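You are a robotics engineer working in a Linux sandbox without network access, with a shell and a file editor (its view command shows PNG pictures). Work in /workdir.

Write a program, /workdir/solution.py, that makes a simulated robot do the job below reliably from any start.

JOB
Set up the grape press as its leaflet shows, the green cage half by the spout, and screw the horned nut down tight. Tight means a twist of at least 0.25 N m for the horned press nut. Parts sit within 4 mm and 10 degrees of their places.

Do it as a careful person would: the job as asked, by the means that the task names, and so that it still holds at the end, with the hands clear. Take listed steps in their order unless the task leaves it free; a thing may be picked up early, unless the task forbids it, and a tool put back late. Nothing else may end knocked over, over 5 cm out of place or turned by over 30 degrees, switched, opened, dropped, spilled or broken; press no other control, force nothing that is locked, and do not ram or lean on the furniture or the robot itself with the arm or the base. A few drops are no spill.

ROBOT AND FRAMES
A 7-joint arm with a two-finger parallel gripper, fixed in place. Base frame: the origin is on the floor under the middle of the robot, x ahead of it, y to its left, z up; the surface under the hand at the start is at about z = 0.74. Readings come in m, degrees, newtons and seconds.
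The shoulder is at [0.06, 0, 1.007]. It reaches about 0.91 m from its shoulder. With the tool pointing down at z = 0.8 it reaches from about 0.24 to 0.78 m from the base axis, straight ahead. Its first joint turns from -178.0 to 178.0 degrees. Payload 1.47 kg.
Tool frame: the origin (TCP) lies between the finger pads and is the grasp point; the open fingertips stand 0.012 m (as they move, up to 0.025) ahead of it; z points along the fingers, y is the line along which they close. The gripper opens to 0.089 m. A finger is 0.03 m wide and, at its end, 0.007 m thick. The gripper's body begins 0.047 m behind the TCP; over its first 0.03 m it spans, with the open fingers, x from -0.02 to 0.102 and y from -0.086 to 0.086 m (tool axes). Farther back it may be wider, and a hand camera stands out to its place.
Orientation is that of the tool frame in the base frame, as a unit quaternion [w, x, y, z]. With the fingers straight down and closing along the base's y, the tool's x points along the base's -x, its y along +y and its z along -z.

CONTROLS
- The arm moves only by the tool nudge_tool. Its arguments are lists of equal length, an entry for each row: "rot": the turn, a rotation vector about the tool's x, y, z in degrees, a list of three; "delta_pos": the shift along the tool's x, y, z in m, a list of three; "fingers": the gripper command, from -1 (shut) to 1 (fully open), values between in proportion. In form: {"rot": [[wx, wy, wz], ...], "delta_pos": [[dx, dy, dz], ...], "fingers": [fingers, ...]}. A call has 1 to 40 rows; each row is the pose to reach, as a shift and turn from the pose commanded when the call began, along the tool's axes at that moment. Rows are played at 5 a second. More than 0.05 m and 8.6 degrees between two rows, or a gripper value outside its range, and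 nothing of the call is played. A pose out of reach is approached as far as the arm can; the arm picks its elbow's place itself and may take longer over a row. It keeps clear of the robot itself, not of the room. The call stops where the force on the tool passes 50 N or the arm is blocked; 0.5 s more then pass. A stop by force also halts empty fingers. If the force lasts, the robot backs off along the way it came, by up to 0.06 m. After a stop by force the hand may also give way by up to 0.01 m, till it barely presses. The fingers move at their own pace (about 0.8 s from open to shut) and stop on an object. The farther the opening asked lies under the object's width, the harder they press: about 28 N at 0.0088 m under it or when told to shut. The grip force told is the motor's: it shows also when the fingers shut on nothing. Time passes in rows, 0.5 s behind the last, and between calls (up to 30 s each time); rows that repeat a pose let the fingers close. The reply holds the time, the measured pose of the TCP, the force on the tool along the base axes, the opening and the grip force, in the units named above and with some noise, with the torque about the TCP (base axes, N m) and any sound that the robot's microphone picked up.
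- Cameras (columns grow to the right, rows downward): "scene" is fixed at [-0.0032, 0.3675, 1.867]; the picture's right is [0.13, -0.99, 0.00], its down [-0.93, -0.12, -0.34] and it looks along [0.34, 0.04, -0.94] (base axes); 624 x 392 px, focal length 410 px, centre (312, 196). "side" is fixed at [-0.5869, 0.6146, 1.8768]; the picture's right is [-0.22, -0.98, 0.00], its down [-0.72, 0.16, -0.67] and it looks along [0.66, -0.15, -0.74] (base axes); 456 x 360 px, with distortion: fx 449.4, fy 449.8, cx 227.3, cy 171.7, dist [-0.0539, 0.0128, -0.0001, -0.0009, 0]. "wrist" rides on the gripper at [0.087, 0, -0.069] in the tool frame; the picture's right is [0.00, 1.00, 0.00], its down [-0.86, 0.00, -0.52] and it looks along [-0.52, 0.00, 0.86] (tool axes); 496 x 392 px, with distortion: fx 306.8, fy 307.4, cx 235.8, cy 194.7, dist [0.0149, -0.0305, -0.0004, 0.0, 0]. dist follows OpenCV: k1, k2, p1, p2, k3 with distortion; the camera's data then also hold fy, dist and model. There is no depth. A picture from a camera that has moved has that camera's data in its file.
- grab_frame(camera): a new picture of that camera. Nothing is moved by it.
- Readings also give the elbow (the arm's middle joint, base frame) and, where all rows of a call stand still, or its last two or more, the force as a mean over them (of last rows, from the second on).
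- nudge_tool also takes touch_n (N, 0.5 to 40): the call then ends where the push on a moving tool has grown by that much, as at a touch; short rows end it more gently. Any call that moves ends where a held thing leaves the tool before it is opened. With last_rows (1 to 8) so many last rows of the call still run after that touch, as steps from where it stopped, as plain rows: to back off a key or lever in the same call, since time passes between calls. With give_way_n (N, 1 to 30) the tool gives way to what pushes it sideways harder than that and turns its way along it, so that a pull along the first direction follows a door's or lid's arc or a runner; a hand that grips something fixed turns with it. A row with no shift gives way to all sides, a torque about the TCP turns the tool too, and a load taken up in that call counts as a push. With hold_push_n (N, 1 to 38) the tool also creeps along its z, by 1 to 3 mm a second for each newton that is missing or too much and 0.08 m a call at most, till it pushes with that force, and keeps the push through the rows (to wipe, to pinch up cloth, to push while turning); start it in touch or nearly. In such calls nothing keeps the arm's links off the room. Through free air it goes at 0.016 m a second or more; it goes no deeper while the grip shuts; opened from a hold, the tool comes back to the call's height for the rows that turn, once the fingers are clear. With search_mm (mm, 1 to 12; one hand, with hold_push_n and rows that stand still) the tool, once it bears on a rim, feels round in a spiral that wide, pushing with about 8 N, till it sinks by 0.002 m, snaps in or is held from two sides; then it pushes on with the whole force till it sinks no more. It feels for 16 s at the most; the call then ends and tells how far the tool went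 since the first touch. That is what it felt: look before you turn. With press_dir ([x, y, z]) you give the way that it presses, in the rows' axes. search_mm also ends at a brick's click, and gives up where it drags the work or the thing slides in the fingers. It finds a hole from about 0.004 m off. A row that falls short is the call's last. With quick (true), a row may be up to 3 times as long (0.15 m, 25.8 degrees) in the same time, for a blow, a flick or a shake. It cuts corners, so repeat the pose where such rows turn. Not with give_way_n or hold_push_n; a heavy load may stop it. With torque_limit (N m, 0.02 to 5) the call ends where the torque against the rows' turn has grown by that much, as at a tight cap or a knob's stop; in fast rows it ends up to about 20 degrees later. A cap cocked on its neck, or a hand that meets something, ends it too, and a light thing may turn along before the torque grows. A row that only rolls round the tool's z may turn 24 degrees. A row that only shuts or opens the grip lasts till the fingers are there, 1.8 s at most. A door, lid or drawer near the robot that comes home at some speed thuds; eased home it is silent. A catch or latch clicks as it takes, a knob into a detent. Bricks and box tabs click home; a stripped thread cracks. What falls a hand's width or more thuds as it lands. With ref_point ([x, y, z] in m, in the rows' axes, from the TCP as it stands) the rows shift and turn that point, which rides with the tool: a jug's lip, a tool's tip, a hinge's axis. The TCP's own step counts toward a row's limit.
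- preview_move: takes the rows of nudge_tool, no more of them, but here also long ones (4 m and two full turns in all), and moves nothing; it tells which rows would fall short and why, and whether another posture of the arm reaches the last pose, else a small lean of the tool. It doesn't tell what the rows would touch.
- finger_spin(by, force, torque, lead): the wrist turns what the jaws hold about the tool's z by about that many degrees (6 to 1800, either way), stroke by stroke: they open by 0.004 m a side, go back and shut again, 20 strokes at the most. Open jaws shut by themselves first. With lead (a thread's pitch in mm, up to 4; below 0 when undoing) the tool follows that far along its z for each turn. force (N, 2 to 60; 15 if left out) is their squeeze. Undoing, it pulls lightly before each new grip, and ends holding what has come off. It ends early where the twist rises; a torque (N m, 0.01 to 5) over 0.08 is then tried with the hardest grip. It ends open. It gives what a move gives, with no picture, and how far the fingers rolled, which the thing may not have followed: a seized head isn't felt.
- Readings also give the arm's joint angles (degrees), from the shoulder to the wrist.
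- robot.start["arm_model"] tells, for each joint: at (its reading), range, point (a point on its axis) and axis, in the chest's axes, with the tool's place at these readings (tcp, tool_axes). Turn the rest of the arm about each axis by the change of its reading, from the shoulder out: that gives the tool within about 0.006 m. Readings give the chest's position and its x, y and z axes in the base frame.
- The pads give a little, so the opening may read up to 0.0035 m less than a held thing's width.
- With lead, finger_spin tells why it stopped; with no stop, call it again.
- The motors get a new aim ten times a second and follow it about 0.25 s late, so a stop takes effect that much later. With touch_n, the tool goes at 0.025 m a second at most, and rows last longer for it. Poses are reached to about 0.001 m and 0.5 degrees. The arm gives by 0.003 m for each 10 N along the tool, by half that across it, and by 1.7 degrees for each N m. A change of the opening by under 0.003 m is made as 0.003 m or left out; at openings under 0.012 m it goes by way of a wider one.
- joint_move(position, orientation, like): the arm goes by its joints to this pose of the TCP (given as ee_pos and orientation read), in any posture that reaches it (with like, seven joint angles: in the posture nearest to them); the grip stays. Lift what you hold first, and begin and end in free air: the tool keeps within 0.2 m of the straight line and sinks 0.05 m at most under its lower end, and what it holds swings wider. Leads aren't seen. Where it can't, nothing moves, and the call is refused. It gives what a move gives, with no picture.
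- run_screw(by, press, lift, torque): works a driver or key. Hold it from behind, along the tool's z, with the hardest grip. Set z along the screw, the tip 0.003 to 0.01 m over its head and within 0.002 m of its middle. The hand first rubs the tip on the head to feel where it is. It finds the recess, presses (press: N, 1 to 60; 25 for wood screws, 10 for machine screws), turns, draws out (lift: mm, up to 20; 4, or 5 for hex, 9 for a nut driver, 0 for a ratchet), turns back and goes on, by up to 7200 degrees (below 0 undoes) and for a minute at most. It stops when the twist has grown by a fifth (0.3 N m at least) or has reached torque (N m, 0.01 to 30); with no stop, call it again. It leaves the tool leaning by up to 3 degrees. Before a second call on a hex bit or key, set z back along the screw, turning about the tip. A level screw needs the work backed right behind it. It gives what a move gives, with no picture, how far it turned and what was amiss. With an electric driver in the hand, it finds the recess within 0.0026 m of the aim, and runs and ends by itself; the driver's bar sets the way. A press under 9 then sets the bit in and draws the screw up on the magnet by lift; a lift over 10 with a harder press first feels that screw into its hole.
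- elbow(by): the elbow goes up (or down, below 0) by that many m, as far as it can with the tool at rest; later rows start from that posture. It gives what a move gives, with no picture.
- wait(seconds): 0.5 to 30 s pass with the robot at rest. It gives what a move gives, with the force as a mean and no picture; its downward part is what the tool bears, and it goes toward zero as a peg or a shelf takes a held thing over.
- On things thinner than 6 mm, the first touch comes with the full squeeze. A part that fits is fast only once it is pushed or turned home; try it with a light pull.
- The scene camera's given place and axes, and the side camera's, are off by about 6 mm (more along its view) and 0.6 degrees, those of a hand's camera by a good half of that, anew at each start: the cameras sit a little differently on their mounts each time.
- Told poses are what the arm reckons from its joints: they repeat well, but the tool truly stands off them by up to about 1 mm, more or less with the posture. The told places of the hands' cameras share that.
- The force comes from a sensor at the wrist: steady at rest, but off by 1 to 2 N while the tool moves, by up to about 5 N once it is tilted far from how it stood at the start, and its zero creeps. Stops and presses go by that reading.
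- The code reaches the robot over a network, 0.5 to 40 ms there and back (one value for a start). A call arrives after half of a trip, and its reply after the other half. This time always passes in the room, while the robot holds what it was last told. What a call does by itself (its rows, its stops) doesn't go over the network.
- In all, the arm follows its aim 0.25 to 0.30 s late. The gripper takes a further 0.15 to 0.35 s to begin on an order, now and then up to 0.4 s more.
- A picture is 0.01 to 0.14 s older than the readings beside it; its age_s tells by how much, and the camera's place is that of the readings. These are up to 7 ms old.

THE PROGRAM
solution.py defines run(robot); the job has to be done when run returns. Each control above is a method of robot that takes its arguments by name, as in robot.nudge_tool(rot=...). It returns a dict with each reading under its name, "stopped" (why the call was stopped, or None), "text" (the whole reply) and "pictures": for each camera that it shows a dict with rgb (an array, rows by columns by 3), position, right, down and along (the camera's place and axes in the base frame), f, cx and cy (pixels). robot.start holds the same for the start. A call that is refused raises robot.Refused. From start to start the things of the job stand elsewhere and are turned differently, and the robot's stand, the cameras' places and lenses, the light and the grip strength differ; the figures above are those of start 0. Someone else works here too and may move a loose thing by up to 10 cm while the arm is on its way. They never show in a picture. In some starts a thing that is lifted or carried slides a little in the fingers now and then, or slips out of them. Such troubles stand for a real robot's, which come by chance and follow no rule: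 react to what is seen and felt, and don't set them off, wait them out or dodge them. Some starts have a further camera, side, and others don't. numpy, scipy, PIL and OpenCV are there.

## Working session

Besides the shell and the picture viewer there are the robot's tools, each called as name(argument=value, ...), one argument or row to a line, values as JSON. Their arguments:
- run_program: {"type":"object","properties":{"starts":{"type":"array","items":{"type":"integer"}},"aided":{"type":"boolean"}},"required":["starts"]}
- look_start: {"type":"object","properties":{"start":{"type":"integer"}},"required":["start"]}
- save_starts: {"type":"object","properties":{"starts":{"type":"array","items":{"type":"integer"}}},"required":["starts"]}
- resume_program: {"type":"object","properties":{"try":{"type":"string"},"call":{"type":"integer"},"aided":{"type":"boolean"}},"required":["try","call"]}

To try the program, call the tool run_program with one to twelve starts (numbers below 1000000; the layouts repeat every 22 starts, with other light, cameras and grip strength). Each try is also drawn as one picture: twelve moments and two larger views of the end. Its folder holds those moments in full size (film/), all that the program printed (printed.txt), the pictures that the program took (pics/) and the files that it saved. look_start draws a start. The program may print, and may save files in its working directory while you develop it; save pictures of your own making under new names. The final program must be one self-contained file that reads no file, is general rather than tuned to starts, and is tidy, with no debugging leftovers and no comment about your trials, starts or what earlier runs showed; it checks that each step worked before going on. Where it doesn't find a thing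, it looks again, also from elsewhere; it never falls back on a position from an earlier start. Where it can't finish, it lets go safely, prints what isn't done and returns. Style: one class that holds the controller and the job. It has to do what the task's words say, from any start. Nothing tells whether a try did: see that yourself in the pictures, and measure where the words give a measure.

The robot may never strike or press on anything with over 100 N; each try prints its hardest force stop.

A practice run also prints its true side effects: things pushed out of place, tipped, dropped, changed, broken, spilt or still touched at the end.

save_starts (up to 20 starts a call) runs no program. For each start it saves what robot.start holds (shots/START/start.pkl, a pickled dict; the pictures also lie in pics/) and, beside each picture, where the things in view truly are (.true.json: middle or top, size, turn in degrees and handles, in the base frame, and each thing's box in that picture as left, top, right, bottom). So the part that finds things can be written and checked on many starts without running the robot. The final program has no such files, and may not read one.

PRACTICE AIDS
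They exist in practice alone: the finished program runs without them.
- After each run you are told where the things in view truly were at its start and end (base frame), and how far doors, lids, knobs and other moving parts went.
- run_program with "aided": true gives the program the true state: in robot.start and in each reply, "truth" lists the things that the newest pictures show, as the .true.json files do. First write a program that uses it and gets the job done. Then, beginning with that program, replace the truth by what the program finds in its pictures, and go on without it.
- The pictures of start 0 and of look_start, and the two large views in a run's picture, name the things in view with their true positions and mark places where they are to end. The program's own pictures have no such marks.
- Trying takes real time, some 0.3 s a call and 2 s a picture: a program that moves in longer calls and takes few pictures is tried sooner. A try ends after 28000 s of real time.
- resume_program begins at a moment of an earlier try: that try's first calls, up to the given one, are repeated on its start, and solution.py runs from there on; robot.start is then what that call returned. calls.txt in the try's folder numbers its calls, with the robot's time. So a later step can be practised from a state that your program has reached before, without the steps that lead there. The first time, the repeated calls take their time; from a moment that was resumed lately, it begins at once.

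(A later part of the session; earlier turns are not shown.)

```bash
cd /workdir; cat src/e_job.py
```

```text
# ---------------------------------------------------------------- the controller and the job

CRUISE = 235    # mm over the table at which the hand and its load clear everything
LEEWAY = 16     # mm that a carried part keeps over what is under it
TIGHT = 0.45    # N m


class PressJob:
    def __init__(self, robot):
        self.robot = robot
        self.arm = arm_from(robot.start)
        self.take_reading(robot.start)
        self.aim = self.tool    # the pose last commanded
        self.fingers = OPEN     # the opening asked, in mm
        self.mount = CAMERA     # the wrist camera in the tool frame
        self.table = 0.74
        self.press = None
        self.area = None        # the bounds of the table top that is known
        self.things = []        # all that is known to stand on the table or in the press
        self.held = None

    # ------------------------------------------------------------ moving

    def take_reading(self, reply):
        self.reading = reply
        self.width = reply["gripper_width"] / MM
        self.tool = np.eye(4)
        self.tool[:3, :3] = Rotation.from_quat(np.roll(reply["orientation"], -1)).as_matrix()
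        self.tool[:3, 3] = reply["ee_pos"]

    def call(self, control, **arguments):
        """Works a control and tells why it was stopped, if it was."""
        try:
            self.take_reading(getattr(self.robot, control)(**arguments))
        except self.robot.Refused:
            return "refused"
        if self.held and self.width < self.held.way.width - 5:
            self.aim = self.tool
            raise RuntimeError(f"the {self.held.name} slipped out of the fingers")
        return self.reading["stopped"]

    def play(self, poses, **options):
        """Plays tool poses as the rows of one call and tells why it was stopped, if it was."""
        rows = np.array([untwist(inv(self.aim) @ pose) for pose in poses])
        stopped = self.call("nudge_tool", rot=rows[:, 3:].tolist(), delta_pos=(rows[:, :3] * MM).tolist(),
                            fingers=[float(2 * self.fingers / OPEN - 1)] * len(rows), **options)
        if stopped or "hold_push_n" in options:
            line = np.linspace(0, 1, 400)[:, None] * rows[-1]
            reached = line[norm(line - untwist(inv(self.aim) @ self.tool), axis=1).argmin()]
            poses = [self.aim @ twist(reached)]
        self.aim = poses[-1] if norm(untwist(inv(poses[-1]) @ self.tool)) < 4 else self.tool
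        return stopped

    def glide(self, goals, stride=25.0, **options):
        """Goes straight from goal to goal, stride mm a row, and tells why it was stopped, if it was."""
        poses = []
        for start, goal in zip([self.aim, *goals], goals):
            way = untwist(inv(start) @ goal)
            n = int(max(norm(way[:3]) / stride, norm(way[3:]) / 7)) + 1
            poses += [start @ twist(way * (k + 1) / n) for k in range(n)]
        for first in range(0, len(poses), 40):
            stopped = self.play(poses[first:first + 40], **options)
            if stopped:
                return stopped
        return None

    def move(self, goal, stride=25.0, **options):
        return self.glide([goal], stride, **options)

    def go(self, goal, stride=25.0, **options):
        """Like move, but the way has to be free."""
        stopped = self.move(goal, stride, **options)
        if stopped or norm(self.tool[:3, 3] - goal[:3, 3]) > 6 * MM:
            raise RuntimeError(f"the hand did not get to its place ({stopped or 'out of reach'})")

    def trimmed(self, goal):
        """The pose to command so that the tool, which stands a little off its aim, meets the goal."""
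        return shifted(goal, (self.aim - self.tool)[:3, 3] / MM)

    def set_fingers(self, opening):
        self.fingers = min(opening, OPEN)
        self.play([self.aim] * 4)

    def hand_points(self, pose, opening):
        return apply(pose, hand_shape(round(opening)).points)

    def load_points(self, pose):
        """Points on the hand and on what it holds, with the tool at this pose."""
        points = self.hand_points(pose, self.width)
        if self.held:
            points = np.r_[points, apply(pose @ self.held.in_hand, self.held.shape.points)]
        return points

    def ascent(self, pose):
        """The way from this pose to cruising height: straight up as far as the arm reaches, and
        from there drawn toward the robot. Gives the corner and the end of that way."""
        climb = max(0, CRUISE - (self.load_points(pose)[:, 2].min() - self.table) / MM)
        inward = polar(1, bearing(self.arm, pose[:3, 3]) + 180)[0]
        above = [raised(pose, mm) for mm in np.arange(climb, 0, -10)]
        drawn = [shifted(pose, inward * pull + (0, 0, climb)) for pull in (*range(0, 240, 20), -30, -60)]
        return [next((p for p in poses if posture(self.arm, p) is not None), pose)
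                for poses in (above, drawn)]

    def follow(self, poses, **options):
        for pose in poses:
            if norm(pose[:3, 3] - self.aim[:3, 3]) > 3 * MM:
                self.go(pose, **options)

    def reach(self, pose):
        angles = posture(self.arm, pose)
        if angles is None:
            raise RuntimeError("a place is out of reach")
        return angles

    def swing(self, goal, splits=3):
        """Goes to a high pose by the joints; a way that would dip too low is split and raised."""
        angles = self.reach(goal)
        way = [forward(self.arm, a)[0] for a in np.linspace(self.reading["joint angles"], angles, 11)]
        turn = np.roll(Rotation.from_matrix(goal[:3, :3]).as_quat(), 1)
        if min(gap(self.load_points(pose), self.things) for pose in way[1:-1]) > 15 or not splits:
            stopped = self.call("joint_move", position=goal[:3, 3].tolist(), orientation=turn.tolist(),
                                like=angles.tolist())
            self.aim = self.tool if stopped else goal
            if not stopped:
                return
            if stopped != "refused" or not splits:
                raise RuntimeError(f"the arm did not get to its place ({stopped})")
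        self.swing(self.ascent(way[5])[1], splits - 1)
        self.swing(goal, splits - 1)

    def travel(self, goal):
        """Goes up, over at cruising height and feels its way down to the goal."""
        self.follow(self.ascent(self.aim))
        corner, high = self.ascent(goal)
        self.swing(high)
        self.follow([corner, goal], touch_n=10)

    def low_ways(self, goal):
        """Curved ways for the held part to the tool pose goal, each as low as the things under
        it allow. The lowest and shortest come first: there a part that slips does least harm."""
        angles = np.array(self.reading["joint angles"])
        change = self.reach(goal) - angles
        middle = apply(self.held.in_hand, self.held.shape.middle)
        first, last = apply(self.aim, middle), apply(goal, middle)
        n = int(max(norm(last - first) / (14 * MM), norm(change[4:]) / 4.5)) + 6
        t = np.linspace(0, 1, n)[:, None]
        points = self.load_points(np.eye(4))
        points = thinned(points[points[:, 2] > -0.17] - middle, 7 * MM)
        height = relief(self.things, self.press.pose[:3, 3])
        bends = np.r_[[(0, 0, 0)], polar(0.15, range(0, 360, 45))]
        options = []
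        for turning in (t, np.minimum(1, t / 0.7), np.maximum(0, t - 0.3) / 0.7):
            turns_by = np.array([forward(self.arm, angles + change * k)[0][:3, :3] for k in turning])
            cloud = (turns_by @ points.T).transpose(0, 2, 1).astype(np.float32)
            for bend, last_bend in ((a, b) for a in bends for b in bends):
                way = first + (last - first) * t + 3 * t * (1 - t) * ((1 - t) * bend + t * last_bend)
                floor = (height(cloud + way[:, None]) - cloud[..., 2]).max(1)
                way[:, 2] = maximum_filter1d(floor, 3) + LEEWAY * MM
                unknown = (way[:, :2] @ self.area[:, :2].T + self.area[:, 2]).max(1) > 0.01
                risk = way[:, 2] + cloud[..., 2].min(1) - self.table + 0.04 + unknown
                options.append((norm(np.gradient(way, axis=0), axis=1) @ risk, way, turns_by))
        for _, way, turns_by in sorted(options, key=lambda option: option[0]):
            poses = np.tile(np.eye(4), (n, 1, 1))
            poses[:, :3, :3], poses[:, :3, 3] = turns_by, way - turns_by @ middle
            yield list(poses)

    def carry(self, goal):
        """Takes the held part to the tool pose goal, low and slowly where the arm can."""
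        for poses in self.low_ways(goal):
            if all(posture(self.arm, pose) is not None for pose in poses[::3]):
                poses[-1][2, 3] = max(poses[-1][2, 3], goal[2, 3])
                stopped = self.glide(poses, 22)
                if stopped:
                    raise RuntimeError(f"the {self.held.name} did not get to its place ({stopped})")
                return
        self.travel(self.ascent(goal)[0])

    # ------------------------------------------------------------ seeing

    def snap(self):
        self.call("wait", seconds=0.5)
        picture = self.robot.grab_frame(camera="wrist")["pictures"]["wrist"]
        view = make_view(picture, self.reading["ee_pos"], self.width)
        view.pose = view.tool @ self.mount
        return view

    def look_at(self, place, distance=0.36, turn=0, leans=(-31, -20, -10, 0, -42)):
        """Takes a picture of a place from above; gives a list of the one view, or an empty one."""
        for lean in leans:
            pose = downward(0, 0, 0, bearing(self.arm, place) + turn, lean)
            camera = pose @ CAMERA
            pose[:3, 3] = place - camera[:3, 2] * distance - camera[:3, 3]
            angles = posture(self.arm, pose)
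            if angles is not None and angles[3] < 152:
                self.travel(pose)
                return [self.snap()]
        return []

    def add(self, name, pose, model=None, loose=True):
        thing = Bag(name=name, pose=pose, shape=model or SHAPES[name], loose=loose)
        self.things.append(thing)
        return thing

    def forget(self, thing):
        self.things = self.others(thing)

    def others(self, thing):
        return [other for other in self.things if other is not thing]

    def find_press(self):
        """Takes hints from the fixed cameras, then looks along the table until the press shows."""
        hints = [candidates("press", [make_view(picture)], self.table, 1)[0]
                 for name, picture in self.robot.start["pictures"].items() if name != "wrist"]
        places = [pose[:3, 3] for _, pose in sorted(hints, key=lambda hint: -hint[0])]
        start = bearing(self.arm, self.tool[:3, 3])
        places += list(polar(0.55, start + np.array([0, 35, -35, 70, -70, 105, -105]), self.table,
                             self.arm.points[0]))
        for place in places:
            for _ in range(2):
                views = self.look_at(place, 0.45)
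                if not views:
                    break
                likeness, pose = candidates("press", views, self.table, 1)[0]
                centred = norm(pose[:3, 3] - place) < 0.06
                if likeness > 1.3 and centred:
                    return pose, views
                if centred or likeness < 0.6:
                    break
                place = pose[:3, 3]
        raise RuntimeError("the press base was not found")

    def calibrate(self, press, views):
        """Finds the press and the wrist camera's true mount together, from views all round."""
        for turn, lean in ((-140, 0), (-60, -35), (20, 0), (80, -31), (150, -10)):
            views += self.look_at(press[:3, 3] + (0, 0, 0.05), 0.33, turn, (lean, lean - 12))
        steady = Bag(**{**vars(views[0]), "tool": None, "tone": np.mean([v.tone for v in views], 0)})
        fingers = (steady, OPEN_FINGERS, [])
        fit = fit_edges([fingers], lambda x: [inv(CAMERA @ twist(x))], [4, 4, 4, 0, 0, 0],
                        (24, 16, 10, 6, 4, 3, 2))
        mount = CAMERA @ twist(fit.x)
        views[0].pose = views[0].tool @ mount
        press = fit_part("press", press, views[:1], [], [8, 8, 4, 0, 0, 3], (8, 6, 4, 3, 2)).pose
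        trusted = views
        for slack, reaches in ((0.1, (10, 8, 6, 4, 3, 2)), (0.4, (4, 3, 2)), (0.4, (3, 2, 2))):
            def poses(x):
                camera = mount @ twist(x[6:12])
                cameras = [shifted(view.tool @ camera, error)
                           for view, error in zip(trusted, x[12:].reshape(-1, 3))]
                return [inv(camera)] + [inv(pose) @ press @ twist(x[:6]) for pose in cameras]

            spread = [6, 6, 6, 0, 0, 3] + [2] * 3 + [0.5] * 3 + [slack] * 3 * len(trusted)
            fit = fit_edges([fingers] + [(view, SHAPES["press"], []) for view in trusted],
                            poses, spread, reaches)
            press, mount = press @ twist(fit.x[:6]), mount @ twist(fit.x[6:12])
            good = fit.support[1:] > max(0.45, 0.7 * fit.support[1:].max())
            trusted = views if len(trusted) < len(views) else [v for v, ok in zip(views, good) if ok]
        if good.sum() < 4:
            raise RuntimeError("the pictures of the press base do not agree")
        self.mount, self.table = mount, press[2, 3]
        self.press = self.add("press", press, loose=False)
        for view in views:
            view.pose = view.tool @ mount
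        return views

    def missing(self):
        known = [thing.name for thing in self.things]
        return [name for name, part in KINDS.items() if known.count(name) < part.count]

    def refit(self, thing, views, slack=2.0):
        """Fits a standing part to the views."""
        tilt = 2 if thing.name in ("pin", "strainer") else 0
        spread = [slack, slack, 0.4, tilt, tilt, slack if KINDS[thing.name].period else 0]
        return fit_part(thing.name, thing.pose, views, self.others(thing), spread)

    def detect(self, views):
        """Adds the parts that are missing so far and show in the views."""
        for name in self.missing():
            part, found = KINDS[name], []
            for likeness, pose in candidates(name, views, self.table, part.count + 3):
                if likeness < part.proof - 0.9:
                    continue
                starts = (0, 18, -18) if name in ("green", "black") else (0,)
                fit = max((self.refit(Bag(name=name, pose=pose @ frame(yaw=yaw)), views, 3)
                           for yaw in starts), key=lambda fit: fit.mean)
                if len(starts) == 1 or (greenness(fit.pose, views) > 0.25) == (name == "green"):
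                    found.append((likeness + fit.mean, fit.pose))
            core = np.vstack([(body.points + body.middle) / 2 for body in SHAPES[name].bodies])
            for proof, pose in sorted(found, key=lambda item: -item[0]):
                rivals = [thing for thing in self.things if thing.name != "rack"
                          or name not in ("pin", "strainer")]
                free = gap(apply(pose, core), rivals, overhangs=True) > 0
                if proof > part.proof and free and name in self.missing():
                    self.add(name, pose, loose=name != "rack")

    def survey(self, views):
        """Looks over the table round the press until every part is found."""
        first = [(120, -330), (-70, -330), (-90, -170), (130, -90), (140, 110), (-20, 190),
                 (-50, 350), (130, 330)]
        further = [(200, 0), (40, 500), (-180, 330), (-200, 0), (-200, -330), (40, -500)]
        for spots in (first, further):
            for x, y in spots:
                views += self.look_at(apply(self.press.pose, (x * MM, y * MM, 0)))
            if not any(thing.name == "leaflet" for thing in self.things):
                sheet = leaflet_shape(views, self.press.pose)
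                if sheet:
                    self.add("leaflet", self.press.pose, sheet, loose=False)
            self.detect(views)
            if not self.missing():
                break
        known = [apply(t.pose, t.shape.points)[:, :2] for t in self.things if t.name != "leaflet"]
        self.area = ConvexHull(np.vstack(known)).equations

    # ------------------------------------------------------------ planning

    def room(self, pose, opening, things):
        """The hand's clearance in mm at this pose and all the way up from it."""
        points = self.hand_points(pose, opening)
        if points[:, 2].min() < self.table + 0.8 * MM:
            return -1.0
        return gap(points, things, 6.0)

    def pick_plan(self, thing, way):
        """How to take the thing with this grip: the tool's pose, the opening and a cost."""
        pose, others = thing.pose @ way.tool, self.others(thing)
        if posture(self.arm, pose) is None or posture(self.arm, raised(pose, 95)) is None:
            return None
        options = []
        for play in (7, 4.5, 2.5):
            clear = min(self.room(pose, way.width + 2 * play, others),
                        self.room(pose, way.width, others))
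            options.append((min(clear, play), play))
            if clear >= play:
                break
        clear, play = max(options)
        if clear < 0.5:
            return None
        return Bag(thing=thing, way=way, pose=pose, opening=way.width + 2 * play,
                   cost=way.cost + 6 / clear)

    def place_plan(self, task, way, seat):
        """How to bring a part that is held with this grip to the seat: its pose there and a cost."""
        options, over = [], max(25, SPINDLE_TOP + 22 - task.seat[2, 3] / MM)
        for pose in (seat @ frame(yaw=turn) for turn in turns(task.name)):
            angles = posture(self.arm, pose @ way.tool)
            if angles is not None and posture(self.arm, raised(pose, over) @ way.tool) is not None:
                options += [Bag(pose=fudge, cost=norm(untwist(inv(pose) @ fudge)) / 3 + abs(angles[6]) / 200)
                            for fudge in self.fudges(task.name, way, pose)]
        best = None
        for option in sorted(options, key=lambda option: option.cost):
            if best and option.cost + 1 >= best.cost:
                break
            clear = self.room(option.pose @ way.tool, way.width + 4, self.things)
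            option.cost += 6 / max(clear, 0.1)
            if clear >= 0.5 and (not best or option.cost < best.cost):
                best = option
        return best

    def fudges(self, name, way, pose):
        """Poses at or close by the seat: a block may have to leave room for the inner finger."""
        if name != "block":
            return [pose]
        outward = np.sign(apply(inv(pose), self.press.pose[:3, 3])[1]) * -1
        end = np.sign(way.pads[0, 3])
        return [pose @ frame(0, outward * out, 0, outward * end * yaw)
                for out, yaw in ((0, 0), (0.7, 2), (1.2, 3), (1.8, 4))]

    def plan(self, task):
        """The cheapest way to take a loose part of this kind to its seat or, if no grip serves
        both ends, to a spot on the table from which one does."""
        seat = self.press.pose @ task.seat
        parts = [thing for thing in self.things if thing.name == task.name and thing.loose]
        ends, best = [], None
        for way in sorted(grips(task.name), key=lambda way: way.cost):
            if best and way.cost + 2.3 >= best.cost:
                break
            place = self.place_plan(task, way, seat)
            if place:
                ends.append((way.cost + place.cost, way))
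                for pick in filter(None, (self.pick_plan(part, way) for part in parts)):
                    cost = pick.cost + place.cost + norm(pick.pose[:3, 3] - seat[:3, 3]) * 4 * (len(parts) > 1)
                    if not best or cost < best.cost:
                        best = Bag(pick=pick, task=task, seat=place.pose, cost=cost)
        if best:
            return best
        ends = [way for _, way in sorted(ends, key=lambda end: end[0])]
        picks = filter(None, (self.pick_plan(part, way) for part in parts for way in grips(task.name)))
        for pick in sorted(picks, key=lambda pick: pick.cost)[:4]:
            for pose in self.free_spots(pick.thing):
                there = Bag(name=task.name, pose=pose)
                tries = (self.pick_plan(there, way) for way in [pick.way] + ends[:2])
                if next(tries) and any(tries):
                    return Bag(pick=pick, task=step(task.label, task.name), seat=pose)
        raise RuntimeError(f"no way was found to take the {task.name} to its place")

    def free_spots(self, thing):
        """Poses on the table with room round the part, those in easy reach first."""
        middle = thing.shape.middle * (1, 1, 0) / MM
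        spots = [self.press.pose @ frame(x, y) for x in range(-120, 241, 30) for y in range(-420, 421, 30)]
        spots.sort(key=lambda spot: abs(norm((spot[:3, 3] - self.arm.points[0])[:2]) - 0.5))
        for spot in spots:
            for yaw in range(0, 360, 30) if gap(spot[None, :3, 3], self.things, 40) >= 40 else ():
                pose = spot @ frame(yaw=yaw) @ frame(*-middle)
                outline_points = apply(pose, thing.shape.points)
                inside = (outline_points[:, :2] @ self.area[:, :2].T + self.area[:, 2]).max() < 0
                if inside and gap(outline_points, self.things) > 20:
                    yield pose

    # ------------------------------------------------------------ handling

    def hover(self, pose, things):
        """The lowest of a few heights over the pose at which the open hand has room."""
        for height in (95, 130, 170):
            if gap(self.hand_points(raised(pose, height), OPEN), things) > 12:
                break
        return raised(pose, height)

    def grasp(self, plan):
        """Looks at the part from close by and takes it."""
        thing, way = plan.thing, plan.way
        self.travel(self.hover(plan.pose, self.things))
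        self.set_fingers(OPEN)
        fit = self.refit(thing, [self.snap()])
        if fit.mean < 0.3:
            raise RuntimeError(f"the {thing.name} is not where it was")
        thing.pose = fit.pose
        pose = level(thing.pose, way.pads) @ way.tool
        self.set_fingers(plan.opening)
        self.go(raised(pose, 30), touch_n=6)
        self.go(self.trimmed(pose), 2.5, touch_n=5)
        self.set_fingers(0)
        if not -4 < self.width - way.width < 3:
            raise RuntimeError(f"the fingers closed to {self.width:.0f} mm on the {thing.name}")
        view, pads = self.snap(), self.tool @ inv(way.tool) @ way.pads
        slip = untwist(inv(pads) @ thing.pose @ way.pads) * [1, 0, 1, 0, 1, 0]
        fit = fit_part(thing.name, pads @ twist(slip) @ inv(way.pads), [view], self.others(thing),
                       [1.5, 1.5, 0.2, 0.3, 0.3, 1.0])
        if fit.mean < 0.25:
            raise RuntimeError(f"the {thing.name} does not lie in the fingers as it should")
        thing.in_hand, thing.way = inv(view.tool) @ fit.pose, way
        self.held = thing
        self.forget(thing)

    def lift(self):
        """Lifts the held part, sliding it out first if it lies under the basin's rim."""
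        self.go(raised(self.aim, 3), 1.5)
        points = apply(self.tool @ self.held.in_hand, self.held.shape.points)
        if points[:, 2].min() < self.table + 0.01 and gap(points, [self.press]) < 2:
            for way in (polar(r, a)[0] for r in range(4, 60, 4) for a in range(0, 360, 20)):
                if gap(points + way * MM, self.things) > 3:
                    self.go(shifted(self.aim, way), 3, touch_n=6)
                    break
        self.go(raised(self.aim, 35 if self.held.name in ("pin", "strainer") else 12), 6)

    def inspect(self):
        """Finds the held part and the press in one picture; gives the press's pose as seen."""
        thing, view = self.held, self.snap()
        back, pads = inv(view.pose), thing.way.pads
        covers = [(other.shape, back @ other.pose) for other in self.things]
        fits = []
        for slid in (0, 2.5, 5, 8, 11):
            held = raised(view.tool @ thing.in_hand @ pads, -slid)
            fit = fit_edges([(view, thing.shape, covers)], lambda x: [back @ held @ twist(x) @ inv(pads)],
                            [0.5, 0.3, 1.5, 0.5, 1.5, 0.5], (6, 4, 3, 2, 2))
            fits.append((fit.mean - 0.05 * bool(slid), held @ twist(fit.x) @ inv(pads)))
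        thing.pose = max(fits, key=lambda fit: fit[0])[1]
        thing.in_hand = inv(view.tool) @ thing.pose
        return fit_part("press", self.press.pose, [view], self.others(self.press) + [thing],
                        [0.7, 0.7, 0.4, 0, 0, 0], (3, 2, 2)).pose

    def put(self, task, seat):
        """Brings the held part over its seat, lines it up by sight and sets it in."""
        thing = self.held
        local = inv(self.press.pose) @ seat
        lobby = shifted(seat, self.press.pose[:3, :3] @ task.lobby)
        self.carry(lobby @ inv(thing.in_hand))
        self.follow([lobby @ inv(thing.in_hand)], touch_n=6)
        seat = self.inspect() @ local
        goal = seat @ inv(thing.in_hand)
        self.go(self.trimmed(raised(goal, task.lobby[2])), 3, touch_n=6)
        self.go(self.trimmed(raised(goal, task.entry + 4)), 2, touch_n=6)
        goal = self.trimmed(goal)
        if task.name == "nut":
            self.move(raised(goal, -8), 0.7, touch_n=3)
            return
        if task.entry:
            self.move(raised(goal, task.entry - 6), 0.7, touch_n=5)
            self.move(raised(goal, 5), 3, touch_n=8)
        self.move(raised(goal, -3), 0.6, touch_n=3)
        self.inspect()
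        if thing.pose[2, 3] - seat[2, 3] > 2.5 * MM:
            raise RuntimeError(f"the {thing.name} did not go down to its seat")

    def release(self):
        thing, self.held = self.held, None
        thing.pose = self.tool @ thing.in_hand
        play = max((min(self.room(self.tool, thing.way.width + 2 * play, self.things), play), play)
                   for play in (2, 3.5, 6))[1]
        self.set_fingers(thing.way.width + 2 * play)
        self.things.append(thing)
        start = self.aim
        self.go(raised(start, 25), 5)
        self.go(self.hover(start, self.things))
        self.set_fingers(OPEN)
        return thing

    def fit_in(self, task):
        for _ in range(3):
            plan = self.plan(task)
            self.grasp(plan.pick)
            self.lift()
            self.put(plan.task, plan.seat)
            if task.name == "nut":
                return
            thing = self.release()
            thing.pose = level(thing.pose, thing.way.pads)
            thing.pose[2, 3] = plan.seat[2, 3]
            thing.pose = self.refit(thing, [self.snap()]).pose
            if plan.task is task:
                thing.loose = False
                return

    def run(self):
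        self.survey(self.calibrate(*self.find_press()))
        for task in STEPS:
            self.fit_in(task)


def run(robot):
    PressJob(robot).run()
```

```bash
cd /workdir; ls runs | tail -30; ls runs/021_start1 | grep -v '^p[0-9]' | head -40; cat t4.py t5.py off.py; nproc; free -g
```

```text
008_start8
009_start0
009_start1
009_start10
009_start2
009_start3
009_start4
009_start5
009_start6
009_start7
009_start8
009_start9
010_start8
011_start7
012_start7
013_start0
014_start0
015_start0
016_start0
017_start0
018_start0
019_start0
020_start1
020_start2
020_start3
020_start4
021_start1
022_start1
023_start1
024_start1
calls.txt
film
film.png
log.txt
pics
printed.txt
solution.py
state0.pk
state1.pk
state10.pk
state11.pk
state12.pk
state13.pk
state14.pk
state15.pk
state16.pk
state2.pk
state3.pk
state4.pk
state5.pk
state6.pk
state7.pk
state8.pk
state9.pk
state99.pk
import pickle,sys
src=''.join(open(f'/workdir/src/{n}.py').read() for n in ('a_geometry','b_vision','c_find','d_plan','e_job'))
exec(src)
np.set_printoptions(suppress=True,linewidth=170,precision=1)
class R: pass
def job(run,k,s):
    r=R(); r.start=pickle.load(open(f'/workdir/shots/{s%22}/start.pkl','rb'))
    j=PressJob(r); vars(j).update(pickle.load(open(f'/workdir/runs/{run}/state{k}.pk','rb')))
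    for t in j.things:
        if t.name in SHAPES: t.shape=SHAPES[t.name]
    return j
exec(open('/workdir/t4.py').read())
import time
run=sys.argv[1]; j=job(run,0,int(run.split('start')[1])); j.reading=dict(j.reading); T0=time.time()
k=0
while k<len(STEPS):
    task=STEPS[k]
    t=time.time(); p=j.plan(task); t1=time.time()-t
    th=p.pick.thing; j.forget(th); th.in_hand=inv(p.pick.way.tool); th.way=p.pick.way; j.held=th; j.width=th.way.width
    j.aim=j.tool=raised(p.pick.pose,35 if th.name in('pin','strainer') else 15); j.reading['joint angles']=posture(j.arm,j.aim)
    goal=shifted(p.seat,j.press.pose[:3,:3]@p.task.lobby)@p.pick.way.tool
    t=time.time(); n=0
    for poses in j.low_ways(goal):
        n+=1
        if all(posture(j.arm, pose) is not None for pose in poses[::3]): break
    P=np.array([(inv(j.press.pose)@g@th.in_hand)[:3,3]/MM for g in poses])
    print(k,th.name,f'{t1:.0f}s {time.time()-t:.0f}s cost {getattr(p,"cost",-1):.1f} try {n} n{len(P)} maxz {P[:,2].max():.0f}',Rotation.from_matrix(th.way.pads[:3,:3]).as_euler("ZYX",degrees=True)[:2].round(),end=' ; ')
    th.pose=p.seat; th.loose=p.task is not task; j.things.append(th); j.held=None
    k+=p.task is task
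print(time.time()-T0)
import pickle,json,os,sys,time,glob
exec(open('src/a_geometry.py').read()+open('src/b_vision.py').read()+open('src/c_find.py').read())
np.set_printoptions(suppress=True,linewidth=170,precision=2)
def load(f):
    d=pickle.load(open(f,'rb'))
    v=make_view(d,d['tcp'],d['width']/MM); v.pose=v.tool@CAMERA; v.raw=d['rgb']; v.name=os.path.basename(f)[:-4]; return v
def draw(view, items, f=2, gamma=0.75):
    """items: (model, pose in camera, covers)"""
    im=(255*(view.raw[...,::-1]/255.)**gamma).astype(np.uint8)
    im=cv2.resize(im,None,fx=f,fy=f,interpolation=cv2.INTER_CUBIC)
    for s,T,o in items:
        e=visible_edges(view,s,T,o)
        if not len(e): continue
        uv,n,off,w=search_edges(view,e,T,2)
        for p,a,b in zip(uv,off,w):
            cv2.circle(im,tuple(int(round(c*16)) for c in (p+.5)*f-.5),14,(0,255,0) if abs(a)<0.9 and b>0.4 else (255,0,255),-1,cv2.LINE_AA,4)
    cv2.putText(im,view.name,(4,16),0,0.6,(0,255,255),1)
    return im
def tile(ims,cols,out):
    ims=list(ims)
    while len(ims)%cols: ims.append(ims[0]*0)
    cv2.imwrite(out,np.vstack([np.hstack(ims[k:k+cols]) for k in range(0,len(ims),cols)]))
NAMES={'black-banded cage half':'black','green-banded cage half':'green','half-moon board':'board','press block':'block','spindle sleeve':'sleeve','red pressure plate':'plate','brass thrust ring':'ring','cage pin':'pin','brass spout strainer':'strainer'}
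def true_pose(t):
    k=NAMES[t['name']]; c=np.array(t['centre'])/MM; z=t['foot_top_z'][0]/MM
    if k in('black','green'): return k,frame(c[0],c[1],z,t['yaw']-90)@frame(-37)
    if k=='board': return k,frame(c[0],c[1],z,t['yaw']+90)@frame(-34.5)
    return k,frame(c[0],c[1],z,t['yaw'])
def truth(s):
    out=[]
    for cam in ('scene','side','wrist'):
        for t in json.load(open(f'shots/{s%22}/pics/000_{cam}.true.json'))['things']:
            if t['name'] in NAMES:
                k,T=true_pose(t)
                if not any(k==a and norm(T-b)<1e-6 for a,b in out): out.append((k,T))
    return out
def loadp(f):
    d=pickle.load(open(f,'rb'))
    v=make_view(d,d['tcp'],d['width']/MM); v.pose=v.tool@d['mount']; v.raw=d['rgb']; v.name=os.path.basename(f)[:-4]; v.d=d
    v.things=[Bag(name=n,pose=p,shape=SHAPES[n]) for n,p in d['things'] if n in SHAPES]
    return v
def crop(im,f,x0,y0,x1,y1): return im[y0*f:y1*f,x0*f:x1*f]
2
               total        used        free      shared  buff/cache   available
Mem:               3           0           3           0           0           3
Swap:              0           0           0
```

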